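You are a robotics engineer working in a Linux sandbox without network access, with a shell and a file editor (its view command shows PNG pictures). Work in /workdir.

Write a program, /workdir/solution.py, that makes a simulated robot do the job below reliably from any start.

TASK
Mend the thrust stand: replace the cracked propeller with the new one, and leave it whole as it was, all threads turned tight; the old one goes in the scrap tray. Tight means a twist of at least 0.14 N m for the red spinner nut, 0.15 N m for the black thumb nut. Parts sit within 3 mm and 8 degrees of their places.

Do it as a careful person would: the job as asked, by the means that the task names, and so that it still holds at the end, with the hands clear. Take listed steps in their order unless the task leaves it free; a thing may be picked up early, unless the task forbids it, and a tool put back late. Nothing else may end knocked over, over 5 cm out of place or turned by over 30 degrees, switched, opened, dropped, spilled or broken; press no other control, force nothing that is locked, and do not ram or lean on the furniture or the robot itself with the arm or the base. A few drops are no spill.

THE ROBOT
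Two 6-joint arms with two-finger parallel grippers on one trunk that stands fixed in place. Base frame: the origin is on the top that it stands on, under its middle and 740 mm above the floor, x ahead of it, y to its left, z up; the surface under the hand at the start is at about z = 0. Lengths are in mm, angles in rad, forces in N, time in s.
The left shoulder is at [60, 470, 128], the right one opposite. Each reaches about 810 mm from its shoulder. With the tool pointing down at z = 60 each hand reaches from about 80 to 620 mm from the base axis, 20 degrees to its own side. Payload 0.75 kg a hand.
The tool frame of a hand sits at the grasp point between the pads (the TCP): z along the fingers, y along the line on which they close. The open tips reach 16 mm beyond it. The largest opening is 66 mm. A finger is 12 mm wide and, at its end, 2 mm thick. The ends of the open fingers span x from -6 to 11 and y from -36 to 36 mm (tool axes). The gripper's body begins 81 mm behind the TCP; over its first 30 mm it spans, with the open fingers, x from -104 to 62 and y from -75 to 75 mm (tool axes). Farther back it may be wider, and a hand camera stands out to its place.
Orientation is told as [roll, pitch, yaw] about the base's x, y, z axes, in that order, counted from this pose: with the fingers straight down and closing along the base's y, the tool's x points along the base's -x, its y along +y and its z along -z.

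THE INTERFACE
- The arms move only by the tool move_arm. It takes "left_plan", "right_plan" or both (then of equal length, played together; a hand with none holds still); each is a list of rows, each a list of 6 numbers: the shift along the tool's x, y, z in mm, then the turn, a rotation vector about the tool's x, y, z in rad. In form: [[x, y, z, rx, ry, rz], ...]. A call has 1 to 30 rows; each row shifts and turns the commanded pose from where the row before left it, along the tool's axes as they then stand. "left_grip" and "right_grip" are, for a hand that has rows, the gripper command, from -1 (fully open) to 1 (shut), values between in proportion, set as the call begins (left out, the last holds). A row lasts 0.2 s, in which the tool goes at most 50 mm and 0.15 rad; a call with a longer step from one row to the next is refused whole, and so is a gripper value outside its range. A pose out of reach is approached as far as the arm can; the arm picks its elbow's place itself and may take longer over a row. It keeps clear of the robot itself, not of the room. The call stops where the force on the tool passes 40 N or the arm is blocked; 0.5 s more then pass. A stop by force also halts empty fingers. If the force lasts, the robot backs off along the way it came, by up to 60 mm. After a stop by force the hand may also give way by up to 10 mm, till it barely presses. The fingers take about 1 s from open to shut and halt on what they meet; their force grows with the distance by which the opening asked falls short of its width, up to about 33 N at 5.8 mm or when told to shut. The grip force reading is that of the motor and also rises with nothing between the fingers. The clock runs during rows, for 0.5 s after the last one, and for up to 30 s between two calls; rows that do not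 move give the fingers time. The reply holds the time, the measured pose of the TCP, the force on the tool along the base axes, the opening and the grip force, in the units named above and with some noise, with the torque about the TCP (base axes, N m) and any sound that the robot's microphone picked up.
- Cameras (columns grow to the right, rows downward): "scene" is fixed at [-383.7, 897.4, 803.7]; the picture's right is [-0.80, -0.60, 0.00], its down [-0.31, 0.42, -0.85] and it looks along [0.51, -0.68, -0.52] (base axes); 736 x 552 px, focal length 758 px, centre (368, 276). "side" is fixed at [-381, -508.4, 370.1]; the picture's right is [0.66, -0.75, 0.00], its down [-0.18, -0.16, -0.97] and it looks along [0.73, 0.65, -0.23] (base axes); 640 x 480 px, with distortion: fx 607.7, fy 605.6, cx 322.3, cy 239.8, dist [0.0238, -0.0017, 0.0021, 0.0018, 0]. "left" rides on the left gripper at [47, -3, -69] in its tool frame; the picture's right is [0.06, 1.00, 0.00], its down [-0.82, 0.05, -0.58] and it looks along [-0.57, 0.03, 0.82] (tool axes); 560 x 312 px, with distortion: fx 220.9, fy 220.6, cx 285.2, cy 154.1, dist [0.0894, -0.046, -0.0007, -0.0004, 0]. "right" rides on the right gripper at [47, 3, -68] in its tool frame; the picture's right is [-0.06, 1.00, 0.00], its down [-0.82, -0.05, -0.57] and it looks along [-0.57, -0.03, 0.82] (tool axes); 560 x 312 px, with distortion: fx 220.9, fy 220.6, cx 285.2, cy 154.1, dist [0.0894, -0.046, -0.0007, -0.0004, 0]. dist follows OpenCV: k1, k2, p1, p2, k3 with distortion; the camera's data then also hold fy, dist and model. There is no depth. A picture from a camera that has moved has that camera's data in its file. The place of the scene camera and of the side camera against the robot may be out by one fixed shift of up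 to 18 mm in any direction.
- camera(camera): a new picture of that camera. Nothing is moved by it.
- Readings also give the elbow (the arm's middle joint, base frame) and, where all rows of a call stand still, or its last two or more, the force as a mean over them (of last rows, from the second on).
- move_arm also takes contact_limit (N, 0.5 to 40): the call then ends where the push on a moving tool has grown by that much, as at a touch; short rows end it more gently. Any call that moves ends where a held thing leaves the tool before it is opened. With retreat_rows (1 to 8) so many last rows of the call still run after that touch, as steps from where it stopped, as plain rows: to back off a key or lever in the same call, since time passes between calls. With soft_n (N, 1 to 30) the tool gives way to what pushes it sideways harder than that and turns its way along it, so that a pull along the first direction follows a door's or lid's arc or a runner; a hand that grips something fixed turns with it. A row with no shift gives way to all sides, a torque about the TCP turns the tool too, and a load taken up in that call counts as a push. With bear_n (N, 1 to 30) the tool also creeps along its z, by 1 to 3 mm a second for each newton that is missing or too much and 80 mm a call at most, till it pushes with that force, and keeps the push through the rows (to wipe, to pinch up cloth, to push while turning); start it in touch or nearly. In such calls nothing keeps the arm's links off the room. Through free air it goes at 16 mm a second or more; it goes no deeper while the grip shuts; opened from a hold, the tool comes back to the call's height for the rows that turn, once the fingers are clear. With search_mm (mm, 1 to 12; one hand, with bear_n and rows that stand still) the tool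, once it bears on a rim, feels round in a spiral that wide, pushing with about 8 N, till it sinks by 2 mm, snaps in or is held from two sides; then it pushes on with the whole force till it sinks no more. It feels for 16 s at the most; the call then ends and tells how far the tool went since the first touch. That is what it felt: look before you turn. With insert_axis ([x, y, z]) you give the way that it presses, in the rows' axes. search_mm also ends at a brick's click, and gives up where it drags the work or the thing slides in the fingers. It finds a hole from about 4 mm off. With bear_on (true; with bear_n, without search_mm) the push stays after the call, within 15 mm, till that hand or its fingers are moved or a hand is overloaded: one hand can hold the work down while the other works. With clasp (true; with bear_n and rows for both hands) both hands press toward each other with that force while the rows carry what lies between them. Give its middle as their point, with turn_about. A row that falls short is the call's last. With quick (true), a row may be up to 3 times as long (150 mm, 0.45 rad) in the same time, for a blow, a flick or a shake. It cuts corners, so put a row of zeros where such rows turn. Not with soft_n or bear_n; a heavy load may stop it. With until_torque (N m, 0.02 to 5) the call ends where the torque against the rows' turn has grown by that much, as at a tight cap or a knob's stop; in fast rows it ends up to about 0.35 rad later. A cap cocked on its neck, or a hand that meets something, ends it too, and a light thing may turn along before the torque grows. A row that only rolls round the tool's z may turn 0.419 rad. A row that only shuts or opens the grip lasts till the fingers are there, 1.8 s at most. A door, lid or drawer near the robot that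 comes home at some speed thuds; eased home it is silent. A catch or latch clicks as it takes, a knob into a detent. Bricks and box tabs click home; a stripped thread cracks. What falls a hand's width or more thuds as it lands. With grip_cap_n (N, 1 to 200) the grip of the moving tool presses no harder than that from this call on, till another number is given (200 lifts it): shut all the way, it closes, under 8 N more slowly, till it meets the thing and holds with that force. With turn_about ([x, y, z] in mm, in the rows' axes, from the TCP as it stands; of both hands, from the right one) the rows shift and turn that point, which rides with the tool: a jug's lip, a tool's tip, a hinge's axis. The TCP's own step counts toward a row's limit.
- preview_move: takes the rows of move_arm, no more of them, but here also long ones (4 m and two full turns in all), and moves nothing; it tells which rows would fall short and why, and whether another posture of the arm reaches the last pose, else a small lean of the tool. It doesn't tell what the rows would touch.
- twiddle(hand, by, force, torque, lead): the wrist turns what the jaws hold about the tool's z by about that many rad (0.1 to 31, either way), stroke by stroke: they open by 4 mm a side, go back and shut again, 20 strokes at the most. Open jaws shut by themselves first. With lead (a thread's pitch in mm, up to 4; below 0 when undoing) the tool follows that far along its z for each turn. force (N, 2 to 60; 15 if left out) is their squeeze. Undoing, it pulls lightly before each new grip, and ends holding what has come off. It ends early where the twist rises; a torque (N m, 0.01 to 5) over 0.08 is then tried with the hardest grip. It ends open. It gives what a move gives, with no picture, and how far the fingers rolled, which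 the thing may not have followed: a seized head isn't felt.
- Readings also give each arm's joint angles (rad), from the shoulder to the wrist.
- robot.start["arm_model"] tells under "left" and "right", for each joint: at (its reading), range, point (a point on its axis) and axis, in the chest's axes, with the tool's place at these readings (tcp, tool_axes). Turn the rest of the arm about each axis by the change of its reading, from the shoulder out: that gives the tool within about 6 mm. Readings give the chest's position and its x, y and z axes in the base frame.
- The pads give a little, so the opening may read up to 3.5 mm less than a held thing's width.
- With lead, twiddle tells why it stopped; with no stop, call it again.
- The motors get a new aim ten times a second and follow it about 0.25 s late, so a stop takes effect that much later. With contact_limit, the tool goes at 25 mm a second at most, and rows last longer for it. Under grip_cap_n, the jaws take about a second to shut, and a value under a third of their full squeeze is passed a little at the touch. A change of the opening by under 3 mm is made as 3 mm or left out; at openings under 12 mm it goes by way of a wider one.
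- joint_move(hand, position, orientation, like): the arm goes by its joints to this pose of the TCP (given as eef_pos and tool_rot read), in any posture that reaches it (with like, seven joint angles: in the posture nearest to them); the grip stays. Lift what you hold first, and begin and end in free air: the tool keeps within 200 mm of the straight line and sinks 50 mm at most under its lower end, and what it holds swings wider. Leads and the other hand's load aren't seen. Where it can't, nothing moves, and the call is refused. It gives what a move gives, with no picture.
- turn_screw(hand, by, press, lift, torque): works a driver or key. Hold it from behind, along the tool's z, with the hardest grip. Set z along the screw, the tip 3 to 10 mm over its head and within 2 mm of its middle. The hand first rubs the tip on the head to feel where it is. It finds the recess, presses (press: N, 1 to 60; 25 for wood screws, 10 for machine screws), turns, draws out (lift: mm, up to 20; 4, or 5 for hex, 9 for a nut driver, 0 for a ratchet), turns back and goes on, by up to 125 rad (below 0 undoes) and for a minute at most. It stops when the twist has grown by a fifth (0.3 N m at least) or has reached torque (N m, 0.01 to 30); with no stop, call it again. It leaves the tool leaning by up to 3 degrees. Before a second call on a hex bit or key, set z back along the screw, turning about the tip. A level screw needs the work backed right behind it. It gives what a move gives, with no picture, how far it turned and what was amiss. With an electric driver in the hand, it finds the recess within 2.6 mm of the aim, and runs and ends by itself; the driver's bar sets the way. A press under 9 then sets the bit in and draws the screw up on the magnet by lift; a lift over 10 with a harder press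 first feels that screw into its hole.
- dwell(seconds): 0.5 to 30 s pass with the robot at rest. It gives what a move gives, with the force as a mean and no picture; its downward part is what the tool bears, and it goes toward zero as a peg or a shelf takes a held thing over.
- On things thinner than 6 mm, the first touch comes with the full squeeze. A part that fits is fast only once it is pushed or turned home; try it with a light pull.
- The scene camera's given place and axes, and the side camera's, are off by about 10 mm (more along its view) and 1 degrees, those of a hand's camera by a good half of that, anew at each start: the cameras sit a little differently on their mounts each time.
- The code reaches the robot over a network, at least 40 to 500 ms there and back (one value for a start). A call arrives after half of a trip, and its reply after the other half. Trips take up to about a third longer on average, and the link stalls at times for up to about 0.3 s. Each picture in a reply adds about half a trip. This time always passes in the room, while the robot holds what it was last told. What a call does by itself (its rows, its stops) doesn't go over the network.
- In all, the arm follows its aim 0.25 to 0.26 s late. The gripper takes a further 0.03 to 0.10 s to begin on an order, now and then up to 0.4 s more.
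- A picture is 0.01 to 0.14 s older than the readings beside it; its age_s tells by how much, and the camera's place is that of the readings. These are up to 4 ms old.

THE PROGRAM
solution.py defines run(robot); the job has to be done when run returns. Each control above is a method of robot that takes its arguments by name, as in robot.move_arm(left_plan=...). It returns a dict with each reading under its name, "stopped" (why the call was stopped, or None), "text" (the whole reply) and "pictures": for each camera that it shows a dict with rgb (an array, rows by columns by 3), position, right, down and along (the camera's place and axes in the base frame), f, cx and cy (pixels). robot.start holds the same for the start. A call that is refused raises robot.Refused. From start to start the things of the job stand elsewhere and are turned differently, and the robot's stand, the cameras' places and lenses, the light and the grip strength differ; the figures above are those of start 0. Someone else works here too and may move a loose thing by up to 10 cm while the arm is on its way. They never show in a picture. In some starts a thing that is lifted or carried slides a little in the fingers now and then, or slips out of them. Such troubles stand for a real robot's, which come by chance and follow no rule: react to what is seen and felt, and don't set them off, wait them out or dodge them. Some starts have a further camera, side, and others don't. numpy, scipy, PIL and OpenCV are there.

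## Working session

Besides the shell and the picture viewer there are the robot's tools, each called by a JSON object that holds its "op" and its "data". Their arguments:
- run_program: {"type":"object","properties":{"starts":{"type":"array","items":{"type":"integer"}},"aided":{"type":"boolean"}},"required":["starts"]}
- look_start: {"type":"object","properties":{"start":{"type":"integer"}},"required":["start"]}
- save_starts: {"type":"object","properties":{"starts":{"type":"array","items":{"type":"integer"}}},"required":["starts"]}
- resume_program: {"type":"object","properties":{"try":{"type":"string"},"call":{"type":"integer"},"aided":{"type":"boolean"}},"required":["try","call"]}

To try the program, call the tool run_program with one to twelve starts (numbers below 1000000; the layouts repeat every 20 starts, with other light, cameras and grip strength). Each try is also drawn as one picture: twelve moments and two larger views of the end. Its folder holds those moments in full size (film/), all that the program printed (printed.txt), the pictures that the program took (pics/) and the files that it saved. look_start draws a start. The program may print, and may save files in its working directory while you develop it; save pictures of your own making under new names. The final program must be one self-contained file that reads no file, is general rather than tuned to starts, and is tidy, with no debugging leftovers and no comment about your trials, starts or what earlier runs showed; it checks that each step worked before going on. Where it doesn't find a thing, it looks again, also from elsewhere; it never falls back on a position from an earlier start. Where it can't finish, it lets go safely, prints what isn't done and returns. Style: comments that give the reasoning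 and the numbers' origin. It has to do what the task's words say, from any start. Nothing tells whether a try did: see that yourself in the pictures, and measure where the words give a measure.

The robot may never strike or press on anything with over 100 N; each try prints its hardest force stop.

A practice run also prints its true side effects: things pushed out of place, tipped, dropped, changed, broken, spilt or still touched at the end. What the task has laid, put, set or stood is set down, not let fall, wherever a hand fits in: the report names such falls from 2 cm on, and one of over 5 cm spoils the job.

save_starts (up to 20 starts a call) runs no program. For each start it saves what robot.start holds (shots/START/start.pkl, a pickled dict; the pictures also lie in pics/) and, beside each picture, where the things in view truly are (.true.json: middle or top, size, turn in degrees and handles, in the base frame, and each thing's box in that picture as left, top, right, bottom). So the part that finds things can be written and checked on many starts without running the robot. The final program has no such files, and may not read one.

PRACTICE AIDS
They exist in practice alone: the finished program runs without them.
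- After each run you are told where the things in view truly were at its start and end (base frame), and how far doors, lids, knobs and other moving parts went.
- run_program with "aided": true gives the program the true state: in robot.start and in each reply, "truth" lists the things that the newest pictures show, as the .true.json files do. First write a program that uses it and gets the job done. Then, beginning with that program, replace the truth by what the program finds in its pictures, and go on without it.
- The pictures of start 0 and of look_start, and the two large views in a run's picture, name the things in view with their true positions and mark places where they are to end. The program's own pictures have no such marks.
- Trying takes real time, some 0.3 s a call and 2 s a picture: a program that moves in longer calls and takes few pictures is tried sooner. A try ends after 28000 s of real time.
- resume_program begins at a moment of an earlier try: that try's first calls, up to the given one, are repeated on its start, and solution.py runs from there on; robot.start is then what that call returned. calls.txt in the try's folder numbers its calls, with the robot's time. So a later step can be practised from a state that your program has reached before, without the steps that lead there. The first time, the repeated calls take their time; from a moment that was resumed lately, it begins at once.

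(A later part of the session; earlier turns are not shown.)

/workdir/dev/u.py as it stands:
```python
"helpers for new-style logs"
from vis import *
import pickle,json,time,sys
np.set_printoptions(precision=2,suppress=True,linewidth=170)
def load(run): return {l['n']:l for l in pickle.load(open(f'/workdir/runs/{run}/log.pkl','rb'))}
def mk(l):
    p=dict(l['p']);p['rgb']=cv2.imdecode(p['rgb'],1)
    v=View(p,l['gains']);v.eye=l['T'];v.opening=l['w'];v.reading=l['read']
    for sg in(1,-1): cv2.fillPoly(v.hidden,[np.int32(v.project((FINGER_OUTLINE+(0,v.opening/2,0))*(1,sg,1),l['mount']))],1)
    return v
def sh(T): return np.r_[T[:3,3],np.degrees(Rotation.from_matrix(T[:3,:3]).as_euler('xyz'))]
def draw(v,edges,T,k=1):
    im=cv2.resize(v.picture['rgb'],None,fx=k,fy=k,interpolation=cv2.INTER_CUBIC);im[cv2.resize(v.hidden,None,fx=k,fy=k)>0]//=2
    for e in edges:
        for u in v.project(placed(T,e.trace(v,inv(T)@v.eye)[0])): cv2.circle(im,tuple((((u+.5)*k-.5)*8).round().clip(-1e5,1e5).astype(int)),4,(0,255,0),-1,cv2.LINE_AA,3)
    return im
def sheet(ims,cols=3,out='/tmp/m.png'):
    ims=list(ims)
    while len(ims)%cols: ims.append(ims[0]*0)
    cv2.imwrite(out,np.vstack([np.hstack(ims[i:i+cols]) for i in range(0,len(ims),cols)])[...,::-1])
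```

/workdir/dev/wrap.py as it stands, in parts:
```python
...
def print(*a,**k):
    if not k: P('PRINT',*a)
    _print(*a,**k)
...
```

{"op": "run_program", "data": {"starts": [152,153,154,155,156,157,158,159,160,161,162,163]}}

```text
start 152: the program ran to its end; ended at 1194 s after 762 calls; force stops 0; side effects: none; picture: runs/039_start152/film.png
truly, at the start (base frame, mm): new propeller middle [265.0, -325.0, 23.0], turned -86.0 degrees; propeller washer middle [265.0, -50.0, 65.0], turned -90.0 degrees; yellow wire guard middle [265.0, -50.0, 77.0], turned -90.0 degrees; red spinner nut middle [265.0, -50.0, 82.0], turned -90.0 degrees; black thumb nut middle [265.0, 62.0, 83.0], turned -90.0 degrees; black thumb nut middle [265.0, -162.0, 83.0], turned -90.0 degrees; cracked propeller middle [265.0, -50.0, 55.0], turned -90.0 degrees; scrap top [266.0, 251.0, 4.0], turned -78.0 degrees; scrap tray middle [266.0, 251.0, 14.0], turned -78.0 degrees; thrust stand leaflet middle [562.0, 7.0, 133.0], turned -104.0 degrees
truly, at the end (base frame, mm): new propeller middle [265.0, -50.0, 55.0], turned -90.0 degrees; propeller washer middle [265.0, -50.0, 65.0], turned -81.0 degrees; yellow wire guard middle [264.0, -50.0, 77.0], turned -90.0 degrees; red spinner nut middle [265.0, -50.0, 82.0], turned -114.0 degrees; black thumb nut middle [265.0, 62.0, 83.0], turned -34.0 degrees; black thumb nut middle [265.0, -162.0, 83.0], turned -143.0 degrees; cracked propeller middle [266.0, 245.0, 9.0], turned -77.0 degrees; scrap top [266.0, 251.0, 4.0], turned -78.0 degrees; scrap tray middle [266.0, 251.0, 14.0], turned -78.0 degrees; bench power supply middle [350.0, -570.0, 45.0], turned -90.0 degrees
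The propeller is replaced and all three nuts are tight.
end 762 1194.1 real 2545

start 153: the program ran to its end; ended at 1170 s after 773 calls; force stops 0; side effects: none; picture: runs/039_start153/film.png
truly, at the start (base frame, mm): new propeller middle [265.0, -325.0, 23.0], turned -86.0 degrees; propeller washer middle [265.0, -50.0, 65.0], turned -90.0 degrees; yellow wire guard middle [265.0, -50.0, 77.0], turned -90.0 degrees; red spinner nut middle [265.0, -50.0, 82.0], turned -90.0 degrees; black thumb nut middle [265.0, 62.0, 83.0], turned -90.0 degrees; black thumb nut middle [265.0, -162.0, 83.0], turned -90.0 degrees; cracked propeller middle [265.0, -50.0, 55.0], turned -90.0 degrees; scrap top [283.0, 267.0, 4.0], turned -92.0 degrees; thrust stand leaflet middle [491.0, 37.0, 133.0], turned -94.0 degrees; scrap tray middle [283.0, 267.0, 14.0], turned -92.0 degrees
truly, at the end (base frame, mm): new propeller middle [265.0, -50.0, 55.0], turned -90.0 degrees; propeller washer middle [266.0, -50.0, 65.0], turned -106.0 degrees; yellow wire guard middle [265.0, -49.0, 77.0], turned -90.0 degrees; red spinner nut middle [265.0, -50.0, 82.0], turned -116.0 degrees; black thumb nut middle [265.0, 62.0, 83.0], turned -24.0 degrees; black thumb nut middle [265.0, -162.0, 83.0], turned -144.0 degrees; cracked propeller middle [285.0, 263.0, 9.0], turned -92.0 degrees; scrap top [284.0, 267.0, 4.0], turned -92.0 degrees; scrap tray middle [284.0, 267.0, 14.0], turned -92.0 degrees; bench power supply middle [350.0, -570.0, 45.0], turned -90.0 degrees; thrust stand leaflet middle [491.0, 37.0, 133.0], turned -94.0 degrees
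new propeller: it has turned on the shaft
The propeller is replaced and all three nuts are tight.
end 773 1169.7 real 2440

start 154: the program ran to its end; ended at 1131 s after 765 calls; force stops 0; side effects: none; picture: runs/039_start154/film.png
truly, at the start (base frame, mm): new propeller middle [315.0, -375.0, 23.0], turned -86.0 degrees; propeller washer middle [315.0, -100.0, 65.0], turned -90.0 degrees; yellow wire guard middle [315.0, -100.0, 77.0], turned -90.0 degrees; red spinner nut middle [315.0, -100.0, 82.0], turned -90.0 degrees; black thumb nut middle [315.0, 12.0, 83.0], turned -90.0 degrees; black thumb nut middle [315.0, -212.0, 83.0], turned -90.0 degrees; cracked propeller middle [315.0, -100.0, 55.0], turned -90.0 degrees; scrap top [213.0, 219.0, 4.0], turned -101.0 degrees; thrust stand leaflet middle [602.0, -96.0, 133.0], turned -107.0 degrees; scrap tray middle [213.0, 219.0, 14.0], turned -101.0 degrees
truly, at the end (base frame, mm): new propeller middle [315.0, -100.0, 55.0], turned -90.0 degrees; propeller washer middle [315.0, -100.0, 65.0], turned -91.0 degrees; yellow wire guard middle [314.0, -100.0, 77.0], turned -90.0 degrees; red spinner nut middle [315.0, -100.0, 82.0], turned -114.0 degrees; black thumb nut middle [315.0, 12.0, 83.0], turned -37.0 degrees; black thumb nut middle [315.0, -212.0, 83.0], turned -153.0 degrees; cracked propeller middle [216.0, 221.0, 9.0], turned -99.0 degrees; scrap top [213.0, 219.0, 4.0], turned -101.0 degrees; scrap tray middle [213.0, 219.0, 14.0], turned -101.0 degrees; bench power supply middle [400.0, -620.0, 45.0], turned -90.0 degrees
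The propeller is replaced and all three nuts are tight.
end 765 1131.2 real 2450

start 155: the program ran to its end; ended at 1230 s after 751 calls; force stops 0; side effects: none; picture: runs/039_start155/film.png
truly, at the start (base frame, mm): new propeller middle [265.0, -375.0, 23.0], turned -86.0 degrees; propeller washer middle [265.0, -100.0, 65.0], turned -90.0 degrees; yellow wire guard middle [265.0, -100.0, 77.0], turned -90.0 degrees; red spinner nut middle [265.0, -100.0, 82.0], turned -90.0 degrees; black thumb nut middle [265.0, 12.0, 83.0], turned -90.0 degrees; black thumb nut middle [265.0, -212.0, 83.0], turned -90.0 degrees; cracked propeller middle [265.0, -100.0, 55.0], turned -90.0 degrees; scrap top [223.0, 196.0, 4.0], turned -86.0 degrees; thrust stand leaflet middle [595.0, -121.0, 133.0], turned -84.0 degrees; bench power supply middle [350.0, -620.0, 45.0], turned -90.0 degrees; scrap tray middle [223.0, 196.0, 14.0], turned -86.0 degrees
truly, at the end (base frame, mm): new propeller middle [265.0, -101.0, 55.0], turned -90.0 degrees; propeller washer middle [265.0, -100.0, 65.0], turned -90.0 degrees; yellow wire guard middle [264.0, -100.0, 77.0], turned -90.0 degrees; red spinner nut middle [265.0, -100.0, 82.0], turned -112.0 degrees; black thumb nut middle [265.0, 12.0, 83.0], turned -92.0 degrees; black thumb nut middle [265.0, -212.0, 83.0], turned -125.0 degrees; cracked propeller middle [223.0, 194.0, 9.0], turned -85.0 degrees; scrap top [223.0, 196.0, 4.0], turned -86.0 degrees; scrap tray middle [223.0, 196.0, 14.0], turned -86.0 degrees; bench power supply middle [350.0, -620.0, 45.0], turned -90.0 degrees; thrust stand leaflet middle [595.0, -121.0, 133.0], turned -84.0 degrees
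left thumb nut: it is no longer where it was seen
The propeller is replaced and all three nuts are tight.
end 751 1229.4 real 2501

start 156: the program ran to its end; ended at 1085 s after 738 calls; force stops 0; side effects: none; picture: runs/039_start156/film.png
truly, at the start (base frame, mm): new propeller middle [265.0, -325.0, 23.0], turned -86.0 degrees; propeller washer middle [265.0, -50.0, 65.0], turned -90.0 degrees; yellow wire guard middle [265.0, -50.0, 77.0], turned -90.0 degrees; red spinner nut middle [265.0, -50.0, 82.0], turned -90.0 degrees; black thumb nut middle [265.0, 62.0, 83.0], turned -90.0 degrees; black thumb nut middle [265.0, -162.0, 83.0], turned -90.0 degrees; cracked propeller middle [265.0, -50.0, 55.0], turned -90.0 degrees; scrap top [192.0, 234.0, 4.0], turned -100.0 degrees; thrust stand leaflet middle [542.0, 61.0, 133.0], turned -98.0 degrees; scrap tray middle [192.0, 234.0, 14.0], turned -100.0 degrees
truly, at the end (base frame, mm): new propeller middle [265.0, -50.0, 55.0], turned -90.0 degrees; propeller washer middle [265.0, -50.0, 65.0], turned -90.0 degrees; yellow wire guard middle [264.0, -49.0, 77.0], turned -90.0 degrees; red spinner nut middle [265.0, -50.0, 82.0], turned -109.0 degrees; black thumb nut middle [265.0, 62.0, 83.0], turned -35.0 degrees; black thumb nut middle [265.0, -162.0, 83.0], turned -160.0 degrees; cracked propeller middle [193.0, 238.0, 9.0], turned -99.0 degrees; scrap top [192.0, 234.0, 4.0], turned -100.0 degrees; scrap tray middle [192.0, 234.0, 14.0], turned -100.0 degrees; bench power supply middle [350.0, -570.0, 45.0], turned -90.0 degrees; thrust stand leaflet middle [542.0, 61.0, 133.0], turned -98.0 degrees
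The propeller is replaced and all three nuts are tight.
end 738 1084.7 real 2238

start 157: the program ran to its end; ended at 1175 s after 759 calls; force stops 0; side effects: none; picture: runs/039_start157/film.png
truly, at the start (base frame, mm): new propeller middle [315.0, -325.0, 23.0], turned -86.0 degrees; propeller washer middle [315.0, -50.0, 65.0], turned -90.0 degrees; yellow wire guard middle [315.0, -50.0, 77.0], turned -90.0 degrees; red spinner nut middle [315.0, -50.0, 82.0], turned -90.0 degrees; black thumb nut middle [315.0, 62.0, 83.0], turned -90.0 degrees; black thumb nut middle [315.0, -162.0, 83.0], turned -90.0 degrees; cracked propeller middle [315.0, -50.0, 55.0], turned -90.0 degrees; scrap top [439.0, 240.0, 4.0], turned -112.0 degrees; thrust stand leaflet middle [574.0, -154.0, 133.0], turned -96.0 degrees; scrap tray middle [439.0, 240.0, 14.0], turned -112.0 degrees
truly, at the end (base frame, mm): new propeller middle [315.0, -50.0, 55.0], turned -90.0 degrees; propeller washer middle [315.0, -51.0, 65.0], turned -90.0 degrees; yellow wire guard middle [314.0, -51.0, 77.0], turned -90.0 degrees; red spinner nut middle [315.0, -50.0, 82.0], turned -115.0 degrees; black thumb nut middle [315.0, 62.0, 83.0], turned -32.0 degrees; black thumb nut middle [315.0, -162.0, 83.0], turned -151.0 degrees; cracked propeller middle [441.0, 237.0, 9.0], turned -112.0 degrees; scrap top [439.0, 240.0, 4.0], turned -112.0 degrees; scrap tray middle [439.0, 240.0, 14.0], turned -112.0 degrees; bench power supply middle [400.0, -570.0, 45.0], turned -90.0 degrees; thrust stand leaflet middle [574.0, -154.0, 133.0], turned -96.0 degrees
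right thumb nut: it is no longer where it was seen
The propeller is replaced and all three nuts are tight.
end 759 1175.2 real 2395

start 158: the program ran to its end; ended at 1079 s after 750 calls; force stops 0; side effects: none; picture: runs/039_start158/film.png
truly, at the start (base frame, mm): new propeller middle [315.0, -375.0, 23.0], turned -86.0 degrees; propeller washer middle [315.0, -100.0, 65.0], turned -90.0 degrees; yellow wire guard middle [315.0, -100.0, 77.0], turned -90.0 degrees; red spinner nut middle [315.0, -100.0, 82.0], turned -90.0 degrees; black thumb nut middle [315.0, 12.0, 83.0], turned -90.0 degrees; black thumb nut middle [315.0, -212.0, 83.0], turned -90.0 degrees; cracked propeller middle [315.0, -100.0, 55.0], turned -90.0 degrees; scrap top [192.0, 217.0, 4.0], turned -76.0 degrees; scrap tray middle [192.0, 217.0, 14.0], turned -76.0 degrees; thrust stand leaflet middle [624.0, -94.0, 133.0], turned -102.0 degrees; bench power supply middle [400.0, -620.0, 45.0], turned -90.0 degrees
truly, at the end (base frame, mm): new propeller middle [315.0, -100.0, 55.0], turned -90.0 degrees; propeller washer middle [314.0, -100.0, 65.0], turned -90.0 degrees; yellow wire guard middle [315.0, -100.0, 77.0], turned -90.0 degrees; red spinner nut middle [315.0, -100.0, 82.0], turned -115.0 degrees; black thumb nut middle [315.0, 12.0, 83.0], turned -32.0 degrees; black thumb nut middle [315.0, -212.0, 83.0], turned -147.0 degrees; cracked propeller middle [195.0, 221.0, 9.0], turned -76.0 degrees; scrap top [192.0, 217.0, 4.0], turned -76.0 degrees; scrap tray middle [192.0, 217.0, 14.0], turned -76.0 degrees; bench power supply middle [400.0, -620.0, 45.0], turned -90.0 degrees
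The propeller is replaced and all three nuts are tight.
end 750 1079.3 real 2232

start 159: the program ran to its end; ended at 1134 s after 745 calls; force stops 0; side effects: none; picture: runs/039_start159/film.png
truly, at the start (base frame, mm): new propeller middle [315.0, -275.0, 23.0], turned -86.0 degrees; propeller washer middle [315.0, 0.0, 65.0], turned -90.0 degrees; yellow wire guard middle [315.0, 0.0, 77.0], turned -90.0 degrees; red spinner nut middle [315.0, 0.0, 82.0], turned -90.0 degrees; black thumb nut middle [315.0, 112.0, 83.0], turned -90.0 degrees; black thumb nut middle [315.0, -112.0, 83.0], turned -90.0 degrees; cracked propeller middle [315.0, 0.0, 55.0], turned -90.0 degrees; scrap top [339.0, 234.0, 4.0], turned 10.0 degrees; scrap tray middle [339.0, 234.0, 14.0], turned 10.0 degrees; thrust stand leaflet middle [643.0, 20.0, 133.0], turned -87.0 degrees; bench power supply middle [400.0, -520.0, 45.0], turned -90.0 degrees
truly, at the end (base frame, mm): new propeller middle [315.0, 0.0, 55.0], turned -90.0 degrees; propeller washer middle [315.0, 0.0, 65.0], turned -49.0 degrees; yellow wire guard middle [315.0, 1.0, 77.0], turned -90.0 degrees; red spinner nut middle [315.0, 0.0, 82.0], turned -125.0 degrees; black thumb nut middle [315.0, 112.0, 83.0], turned -32.0 degrees; black thumb nut middle [315.0, -112.0, 83.0], turned -143.0 degrees; cracked propeller middle [339.0, 233.0, 9.0], turned 10.0 degrees; scrap top [339.0, 234.0, 4.0], turned 10.0 degrees; scrap tray middle [339.0, 234.0, 14.0], turned 10.0 degrees; bench power supply middle [400.0, -520.0, 45.0], turned -90.0 degrees
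The propeller is replaced and all three nuts are tight.
end 745 1134.4 real 2444

start 160: the program ran to its end; ended at 1145 s after 751 calls; force stops 0; side effects: none; picture: runs/039_start160/film.png
truly, at the start (base frame, mm): new propeller middle [265.0, -225.0, 23.0], turned -86.0 degrees; propeller washer middle [265.0, 50.0, 65.0], turned -90.0 degrees; yellow wire guard middle [265.0, 50.0, 77.0], turned -90.0 degrees; red spinner nut middle [265.0, 50.0, 82.0], turned -90.0 degrees; black thumb nut middle [265.0, 162.0, 83.0], turned -90.0 degrees; black thumb nut middle [265.0, -62.0, 83.0], turned -90.0 degrees; cracked propeller middle [265.0, 50.0, 55.0], turned -90.0 degrees; scrap top [273.0, 321.0, 4.0], turned -82.0 degrees; thrust stand leaflet middle [496.0, 178.0, 133.0], turned -95.0 degrees; scrap tray middle [273.0, 321.0, 14.0], turned -82.0 degrees
truly, at the end (base frame, mm): new propeller middle [266.0, 50.0, 55.0], turned -90.0 degrees; propeller washer middle [265.0, 49.0, 65.0], turned -128.0 degrees; yellow wire guard middle [265.0, 51.0, 77.0], turned -90.0 degrees; red spinner nut middle [265.0, 50.0, 82.0], turned 5.0 degrees; black thumb nut middle [265.0, 162.0, 83.0], turned -31.0 degrees; black thumb nut middle [265.0, -62.0, 83.0], turned -130.0 degrees; cracked propeller middle [271.0, 309.0, 9.0], turned -84.0 degrees; scrap top [273.0, 321.0, 4.0], turned -82.0 degrees; scrap tray middle [273.0, 321.0, 14.0], turned -82.0 degrees; bench power supply middle [350.0, -470.0, 45.0], turned -90.0 degrees; thrust stand leaflet middle [496.0, 178.0, 133.0], turned -95.0 degrees
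right thumb nut: it is no longer where it was seen
The propeller is replaced and all three nuts are tight.
end 751 1144.7 real 2347

start 161: the program ran to its end; ended at 1182 s after 760 calls; force stops 0; side effects: none; picture: runs/039_start161/film.png
truly, at the start (base frame, mm): new propeller middle [315.0, -375.0, 23.0], turned -86.0 degrees; propeller washer middle [315.0, -100.0, 65.0], turned -90.0 degrees; yellow wire guard middle [315.0, -100.0, 77.0], turned -90.0 degrees; red spinner nut middle [315.0, -100.0, 82.0], turned -90.0 degrees; black thumb nut middle [315.0, 12.0, 83.0], turned -90.0 degrees; black thumb nut middle [315.0, -212.0, 83.0], turned -90.0 degrees; cracked propeller middle [315.0, -100.0, 55.0], turned -90.0 degrees; scrap top [228.0, 219.0, 4.0], turned -83.0 degrees; scrap tray middle [228.0, 219.0, 14.0], turned -83.0 degrees; thrust stand leaflet middle [558.0, -150.0, 133.0], turned -94.0 degrees; bench power supply middle [400.0, -620.0, 45.0], turned -90.0 degrees
truly, at the end (base frame, mm): new propeller middle [315.0, -100.0, 55.0], turned -90.0 degrees; propeller washer middle [314.0, -100.0, 65.0], turned -90.0 degrees; yellow wire guard middle [314.0, -100.0, 77.0], turned -90.0 degrees; red spinner nut middle [315.0, -100.0, 82.0], turned -114.0 degrees; black thumb nut middle [315.0, 12.0, 83.0], turned -30.0 degrees; black thumb nut middle [315.0, -212.0, 83.0], turned -146.0 degrees; cracked propeller middle [229.0, 217.0, 9.0], turned -82.0 degrees; scrap top [229.0, 219.0, 4.0], turned -83.0 degrees; scrap tray middle [229.0, 219.0, 14.0], turned -83.0 degrees; bench power supply middle [400.0, -620.0, 45.0], turned -90.0 degrees; thrust stand leaflet middle [558.0, -150.0, 133.0],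 turned -94.0 degrees
The propeller is replaced and all three nuts are tight.
end 760 1182.1 real 2399

start 162: the program ran to its end; ended at 1176 s after 745 calls; force stops 0; side effects: none; picture: runs/039_start162/film.png
truly, at the start (base frame, mm): new propeller middle [265.0, -325.0, 23.0], turned -86.0 degrees; propeller washer middle [265.0, -50.0, 65.0], turned -90.0 degrees; yellow wire guard middle [265.0, -50.0, 77.0], turned -90.0 degrees; red spinner nut middle [265.0, -50.0, 82.0], turned -90.0 degrees; black thumb nut middle [265.0, 62.0, 83.0], turned -90.0 degrees; black thumb nut middle [265.0, -162.0, 83.0], turned -90.0 degrees; cracked propeller middle [265.0, -50.0, 55.0], turned -90.0 degrees; scrap top [173.0, 258.0, 4.0], turned -70.0 degrees; thrust stand leaflet middle [576.0, -44.0, 133.0], turned -103.0 degrees; scrap tray middle [173.0, 258.0, 14.0], turned -70.0 degrees
truly, at the end (base frame, mm): new propeller middle [265.0, -50.0, 55.0], turned -90.0 degrees; propeller washer middle [265.0, -50.0, 65.0], turned -90.0 degrees; yellow wire guard middle [265.0, -49.0, 77.0], turned -90.0 degrees; red spinner nut middle [265.0, -50.0, 82.0], turned -115.0 degrees; black thumb nut middle [265.0, 62.0, 83.0], turned -35.0 degrees; black thumb nut middle [265.0, -162.0, 83.0], turned -162.0 degrees; cracked propeller middle [177.0, 254.0, 9.0], turned -69.0 degrees; scrap top [173.0, 258.0, 4.0], turned -70.0 degrees; scrap tray middle [173.0, 258.0, 14.0], turned -70.0 degrees; bench power supply middle [350.0, -570.0, 45.0], turned -90.0 degrees
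The propeller is replaced and all three nuts are tight.
end 745 1175.7 real 2510

start 163: the program ran to its end; ended at 897 s after 641 calls; force stops 0; side effects: none; picture: runs/039_start163/film.png
truly, at the start (base frame, mm): new propeller middle [265.0, -225.0, 23.0], turned -86.0 degrees; propeller washer middle [265.0, 50.0, 65.0], turned -90.0 degrees; yellow wire guard middle [265.0, 50.0, 77.0], turned -90.0 degrees; red spinner nut middle [265.0, 50.0, 82.0], turned -90.0 degrees; black thumb nut middle [265.0, 162.0, 83.0], turned -90.0 degrees; black thumb nut middle [265.0, -62.0, 83.0], turned -90.0 degrees; cracked propeller middle [265.0, 50.0, 55.0], turned -90.0 degrees; scrap top [171.0, 278.0, 4.0], turned 39.0 degrees; scrap tray middle [171.0, 278.0, 14.0], turned 39.0 degrees; thrust stand leaflet middle [587.0, 156.0, 133.0], turned -96.0 degrees
truly, at the end (base frame, mm): new propeller middle [265.0, 50.0, 55.0], turned -90.0 degrees; propeller washer middle [265.0, 50.0, 65.0], turned -87.0 degrees; yellow wire guard middle [264.0, 51.0, 77.0], turned -90.0 degrees; red spinner nut middle [265.0, 50.0, 82.0], turned -4.0 degrees; black thumb nut middle [99.0, 126.0, 11.0], turned 17.0 degrees; black thumb nut middle [160.0, -100.0, 9.0], turned -115.0 degrees; cracked propeller middle [169.0, 272.0, 9.0], turned -141.0 degrees; scrap top [171.0, 278.0, 4.0], turned 39.0 degrees; scrap tray middle [171.0, 278.0, 14.0], turned 39.0 degrees; bench power supply middle [350.0, -470.0, 45.0], turned -90.0 degrees; thrust stand leaflet middle [587.0, 156.0, 133.0], turned -96.0 degrees
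washer: it is no longer where it was seen
left thumb nut: it is no longer where it was seen
left thumb nut: it is no longer where it was seen
left thumb nut: it is no longer where it was seen
left thumb nut: it is no longer where it was seen
left thumb nut: it is no longer where it was seen
Stopped: the left thumb nut failed 5 times
Not done: put the left thumb nut on; put the right thumb nut on
end 641 897.2 real 1780
```

```bash
cd /workdir/runs/039_start163; grep -E "spot|found|confirm|GRIP|PRINT|####|!!" dbg.txt | cut -c1-120 | awk 'NR>2' | head -80
```

```text
[49 56] spot guard [390. 245.]
[49 56] spot spinner nut [150.  85.]
[49 56] spot washer [165. 145.]
[49 56] spot right thumb nut [ 160. -100.]
[49 56] spot left thumb nut [100. 125.]
[49 56] ######## step 0 right thumb nut
[108 161] spot right thumb nut [ 160. -100.]
[123 180]    confirm right thumb nut True 
[123 180] ######## step 1 left thumb nut
[185 290] spot left thumb nut [100. 125.]
[199 308]    confirm left thumb nut True 
[199 308] ######## step 2 guard
[213 326] spot guard [390. 245.]
[228 343]    confirm guard True 
[228 343] ######## step 3 spinner nut
[287 448] spot spinner nut [150.  85.]
[301 466]    confirm spinner nut True 
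[301 466] ######## step 4 washer
[316 484] spot washer [165. 145.]
[330 498]    confirm washer True 
[330 498] ######## step 5 cracked propeller
[348 524]    confirm scrap tray True 
[350 526]    confirm scrap tray True 
[362 538]    confirm cracked propeller True 
[362 538] ######## step 6 new propeller
[366 548] found new propeller [ 264.6 -225.8   19.7    0.     0.     4.9] 
[366 548] GRIP new propeller [0. 0.] clear 45
[369 555]    confirm new propeller True 
[371 556]    confirm new propeller True 
[399 587] ######## step 7 washer
[403 596] found washer [162.8 147.6   1.1   0.    0.    0.3] 
[404 596]    !! ['every row is in reach'] None
[404 596] GRIP washer [0. 0.] clear 6
[407 599]    confirm washer False 
[407 599] PRINT washer: it is no longer where it was seen
[411 603] found washer [120.8 103.4   2.3   0.    0.    0.3] 
[412 603]    !! ['every row is in reach'] None
[412 603] GRIP washer [0. 0.] clear 23
[416 608]    confirm washer True 
[418 609]    confirm washer True 
[443 637] ######## step 8 spinner nut
[447 641] found spinner nut [149.5  86.2  -0.5   0.    0.   -0. ] 
[448 641]    !! ['every row is in reach'] None
[448 641] GRIP spinner nut [0. 0.] clear 5
[451 644]    confirm spinner nut True 
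[453 646]    confirm spinner nut True 
[528 758] ######## step 9 guard
[533 768] found guard [388.3 240.7  -0.3   0.    0.   -0.4] 
[533 768] GRIP guard [0. 0.] clear -15
[536 773]    confirm guard True 
[538 774]    confirm guard True 
[565 805] ######## step 10 left thumb nut
[574 816] found left thumb nut [ 99.5 121.9   1.3   0.    0.    0.2] 
[575 816]    !! ['every row is in reach'] None
[575 816] GRIP left thumb nut [0. 0.] clear 23
[578 821]    confirm left thumb nut False 
[578 821] PRINT left thumb nut: it is no longer where it was seen
[589 834] found left thumb nut [ 99.3 122.1   1.3   0.    0.    0.2] 
[590 834]    !! ['every row is in reach'] None
[590 834] GRIP left thumb nut [0. 0.] clear 23
[593 838]    confirm left thumb nut False 
[593 838] PRINT left thumb nut: it is no longer where it was seen
[604 851] found left thumb nut [ 99.6 121.9   1.3   0.    0.   -0. ] 
[605 851]    !! ['every row is in reach'] None
[605 851] GRIP left thumb nut [0. 0.] clear 23
[608 856]    confirm left thumb nut False 
[608 856] PRINT left thumb nut: it is no longer where it was seen
[619 869] found left thumb nut [ 99.5 122.2   1.3   0.    0.   -0. ] 
[620 869]    !! ['every row is in reach'] None
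[620 869] GRIP left thumb nut [0. 0.] clear 23
[623 873]    confirm left thumb nut False 
[623 873] PRINT left thumb nut: it is no longer where it was seen
[634 886] found left thumb nut [ 99.2 122.3   1.3   0.    0.   -0. ] 
[635 886]    !! ['every row is in reach'] None
[635 886] GRIP left thumb nut [0. 0.] clear 23
[638 890]    confirm left thumb nut False 
[638 890] PRINT left thumb nut: it is no longer where it was seen
[638 890] PRINT Stopped: the left thumb nut failed 5 times
[638 890] PRINT Not done: put the left thumb nut on; put the right thumb nut on
```

View /workdir/runs/039_start163/film.png

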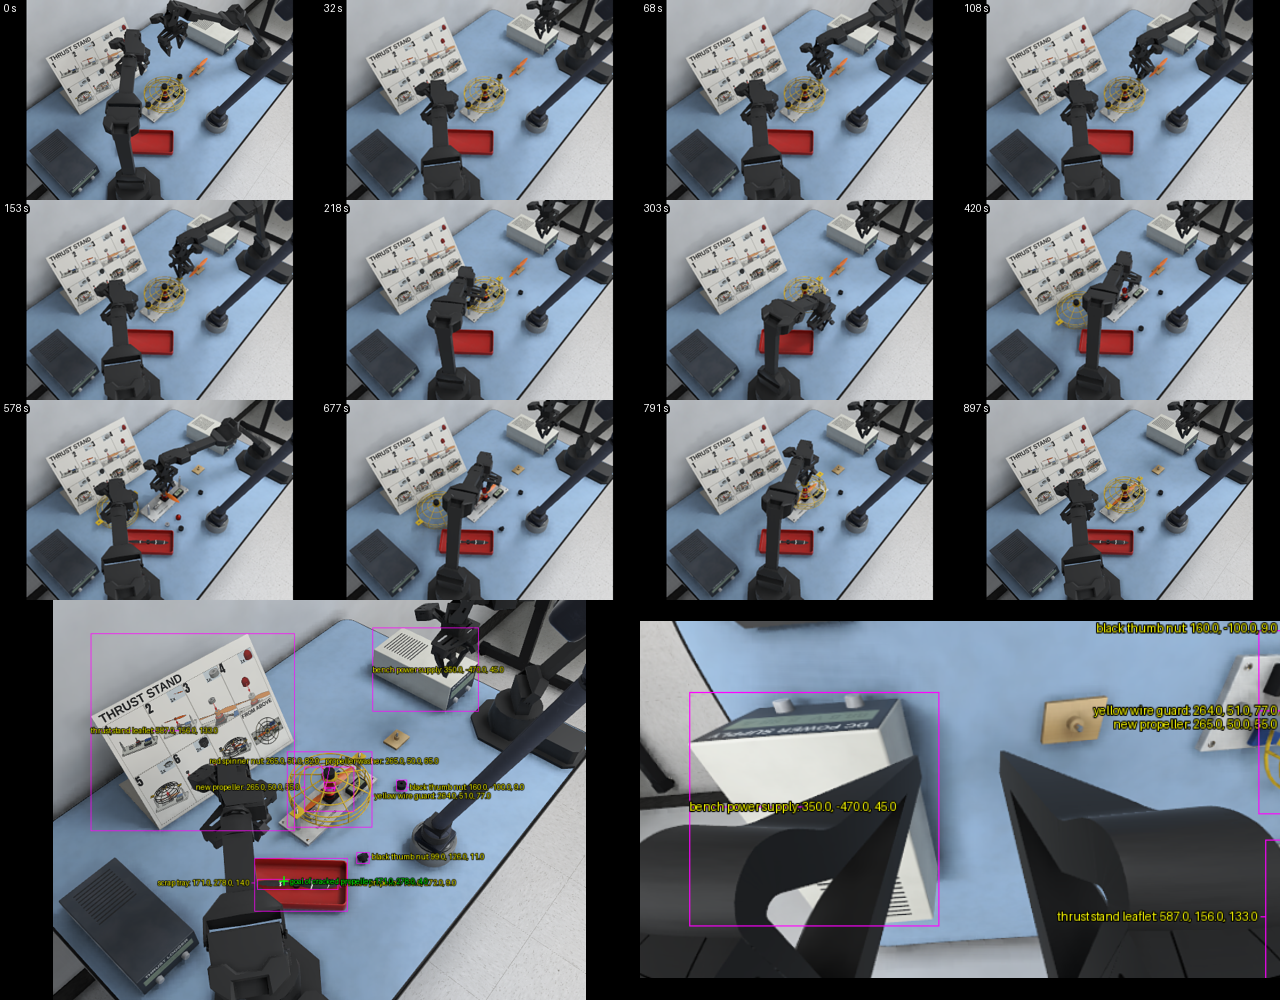

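```bash
cd /workdir/dev; export OMP_NUM_THREADS=1 OPENBLAS_NUM_THREADS=1; python - <<'EOF'
from u import *
L=load('039_start163');ns=[n for n in L if 410<=n<=426 or n in(447,574,578)];print(ns)
ims=[]
for n in ns[:9]:
    im=mk(L[n]).picture['rgb'].copy();cv2.putText(im,str(n),(5,20),0,.6,(255,0,0),2);ims.append(im)
sheet(ims)
EOF
awk '/GRIP washer/{c++} c==2' ../runs/039_start163/dbg.txt | grep -v measure | head -14 | cut -c1-160
```

```text
[411, 416, 418, 425, 447, 574, 578]
[412 603] GRIP washer [0. 0.] clear 23
[413 604]       go l [142.3 146.5 121.5  -0.3   0.1   0.2] e [ 0.1  1.  -0.3] [ 0.6 -0.  -0.1] F [-0.2, 0.0, -2.2] w 65.7 
[414 606]       go l [120.8 103.4  80.3   0.    0.    0. ] e [-0.6 -1.2  1.2] [-0.4 -0.1 -0.1] F [-1.0, 0.3, 1.1] w 36.8 
[415 608]       go l [120.8 103.4  52.3   0.    0.    0. ] e [-0.2 -0.4 -0.5] [ 0.1  0.1 -0.5] F [-0.3, 0.4, 1.1] w 36.8 
[416 608]    confirm washer True 
[417 609]       go l [120.4 102.9  34.1   0.    0.    0. ] e [-0.3  0.   1.3] [-0.2  0.1 -0. ] F [0.9, -0.7, 2.0] w 36.8 
[418 609]    confirm washer True 
[419 611]       go l [120.6 102.9  26.1   0.    0.    0. ] e [ 4.2  0.7 -0.9] [-0.1 -0.3  0.5] F [0.6, 0.1, 1.5] w 36.8 
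[420 612]       go l [120.6 102.9  20.1   0.    0.    0. ] e [ 0.7  0.1 -0.6] [-0.1  0.1  0.1] F [0.6, -1.2, 2.0] w 36.8 
[421 614]    closed washer 20.8 32.6 [ 0.7  0.  17.3 -0.1  0.   0. ] 
[422 615]       go l [121.3 103.2  26.1  -0.1  -0.   -0.1] e [ 0.3  2.4 -1.2] [ 0.3 -0.1  0.1] F [-0.4, 0.6, -1.6] w 20.8 
[423 616]       go l [121.3 103.2  32.7  -0.1  -0.   -0.1] e [-0.2  0.8  0.1] [-0. -0.  0.] F [-0.7, -0.3, -2.3] w 21.8 
[424 617]       go l [121.3 103.2  39.4  -0.1  -0.   -0.1] e [-0.   0.1 -0.6] [ 0.2 -0.  -0.1] F [0.6, 0.2, -2.2] w 20.8 
[425 617]    hold washer [ 0.7 -0.1 17.1  0.1  0.2  0. ] hits 35 share 0.49 world [-142.9   53.9   21.9    0.1    0.2   -0.5] 
```

View /tmp/m.png

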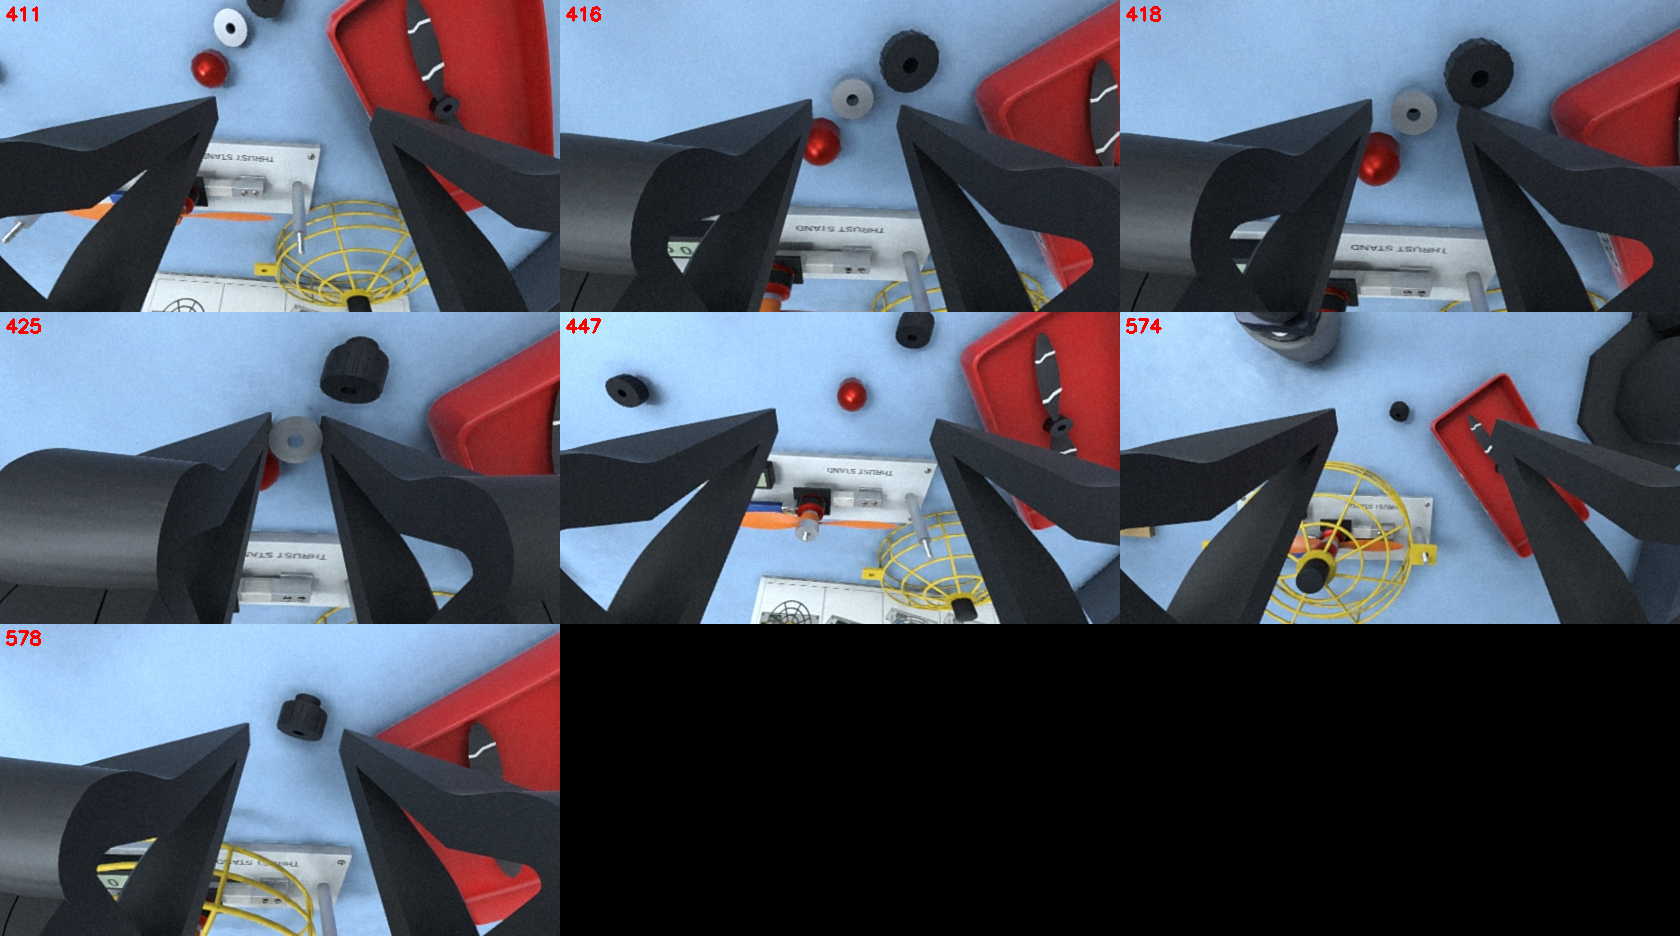

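```bash
cd /workdir/runs; awk '/step 10 left/,/step 11/' 039_start155/dbg.txt | grep -E "GRIP| turn |closed" | sed -n '1,4p;$p' | cut -c1-150;  awk '/step 10 left/,/step 11/' 039_start155/dbg.txt | grep " turn " | tail -4 | cut -c1-120; cd ../dev; python margins.py 039_start155 | grep "^left"; echo; awk '/step 6 new/,/step 7/' ../runs/039_start153/dbg.txt | awk '/ENTER/{c++} c>=1' | grep -v -E "measure|standfit|fix" | head -16 | cut -c1-165
```

```text
[565 914] GRIP left thumb nut [0. 0.] clear 8
[573 924] GRIP left thumb nut [0. 0.] clear 25
[582 937]    closed left thumb nut 22.9 33.1 [ 0.4  0.  22.7  0.1  0.  -0. ] 
[597 959]    turn 4.1 twist 0.03 w 21.2 [266.2   5.4 100.4  -0.3   0.5 123.1] [1.1, -1.2, 4.1] 
[656 1062]    turn 0.1 twist 0.36 w 21.2 [265.1   5.9  95.8   0.1   0.1 154.8] [-0.3, 0.3, 0.1] 
[653 1058]    turn 0.4 twist 0.09 w 21.2 [ 265.3    5.1   95.6    0.4   -0.1 -151.2] [0.6, -0.7, -0.2] 
[654 1059]    turn 0.4 twist 0.12 w 21.2 [ 265.2    5.5   95.5    0.3    0.  -173.9] [-0.8, 1.7, -1.2] 
[655 1060]    turn 0.4 twist 0.28 w 21.2 [265.    5.7  95.8   0.2   0.1 163.4] [-0.8, 0.4, 1.2] 
[656 1062]    turn 0.1 twist 0.36 w 21.2 [265.1   5.9  95.8   0.1   0.1 154.8] [-0.3, 0.3, 0.1] 

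[389 607] ENTER new propeller True [ -1.1  -0.7  67.   -0.5  -0.1 -90.1]
[390 608]       go r [259.3 -50.7  78.9   0.2   0.    2.2] e [-0.4  0.  -2. ] [ 0.   0.3 -0.1] F [-0.3, 0.7, 0.6] w 16.8 
[392 611]       go r [260.  -51.2  70.9   0.2   0.   92.2] e [ 0.3 -1.5 -1.9] [-0.4  0.2 -0. ] F [0.3, -0.3, 1.0] w 16.8 
[393 611]    hold new propeller [-0.4  0.  16.8  0.1  0.1 92. ] hits 80 share 0.37 world [-0.8 -1.8 52.2 -0.4  0.4 -0.2] 
[394 612]       go r [259.9 -51.   66.8  -0.1  -0.1  92.4] e [ 0.3 -1.4  1.8] [-0.1  0.1 -0.1] F [0.7, 0.9, 5.7] w 16.8 
[395 613]       go r [259.9 -51.   63.8  -0.1  -0.1  92.4] e [ 0.5 -1.4  4.7] [ 0.1 -0.  -0.2] F [-0.8, -3.8, 12.0] w 16.8 
[396 613]    hold new propeller [-0.3  0.  16.8  0.4  0.3 92.2] hits 95 share 0.44 world [-0.6 -1.7 51.6 -0.3  0.1 -0.4] 
[396 613] SLIDE True
[397 615]       go r [260.3 -52.4  69.5  -0.2  -0.2  92.2] e [-0.2 -0.1  0.1] [-0.2  0.1  0. ] F [1.0, 1.0, -1.0] w 16.8 
[399 618]       go r [260.3 -52.7 104.7  -0.1   0.   92.2] e [-1.3 -1.1 -3.9] [-0.3  0.3  0.2] F [0.1, -0.2, -1.8] w 32.7 
[400 618]    onshaft -0.21741609339602275
[400 618] PRINT new propeller: it has turned on the shaft
[402 621]       go r [259.3 -53.5 121.5   0.3   0.2  92.3] e [-0.3 -1.6 -2.2] [-0.4 -0.1  0.1] F [0.2, 0.8, -1.9] w 39.8 
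[402 621] == take_off new propeller
[403 622]       go r [259.9 -50.6 117.5   0.    0.   90.4] e [ 1.2  0.6 -0.1] [ 0.1  0.1 -0.2] F [-1.5, -2.9, -0.8] w 32.7 
[404 622]    onshaft -0.21602169180223219Traceback (most recent call last):
  File "/workdir/dev/margins.py", line 34, in <module>
    v=sorted(R[k]);print('%-34s n %4d  min %7.2f %7.2f (%s)  med %7.2f  max %7.2f (%s)'%(k,len(v),v[0][0],v[1][0],v[0][1][-3:],v[len(v)//2][0],v[-1][0],v[-1][1][-3:]))
                                                                                                          ~^^^
IndexError: list index out of range
```

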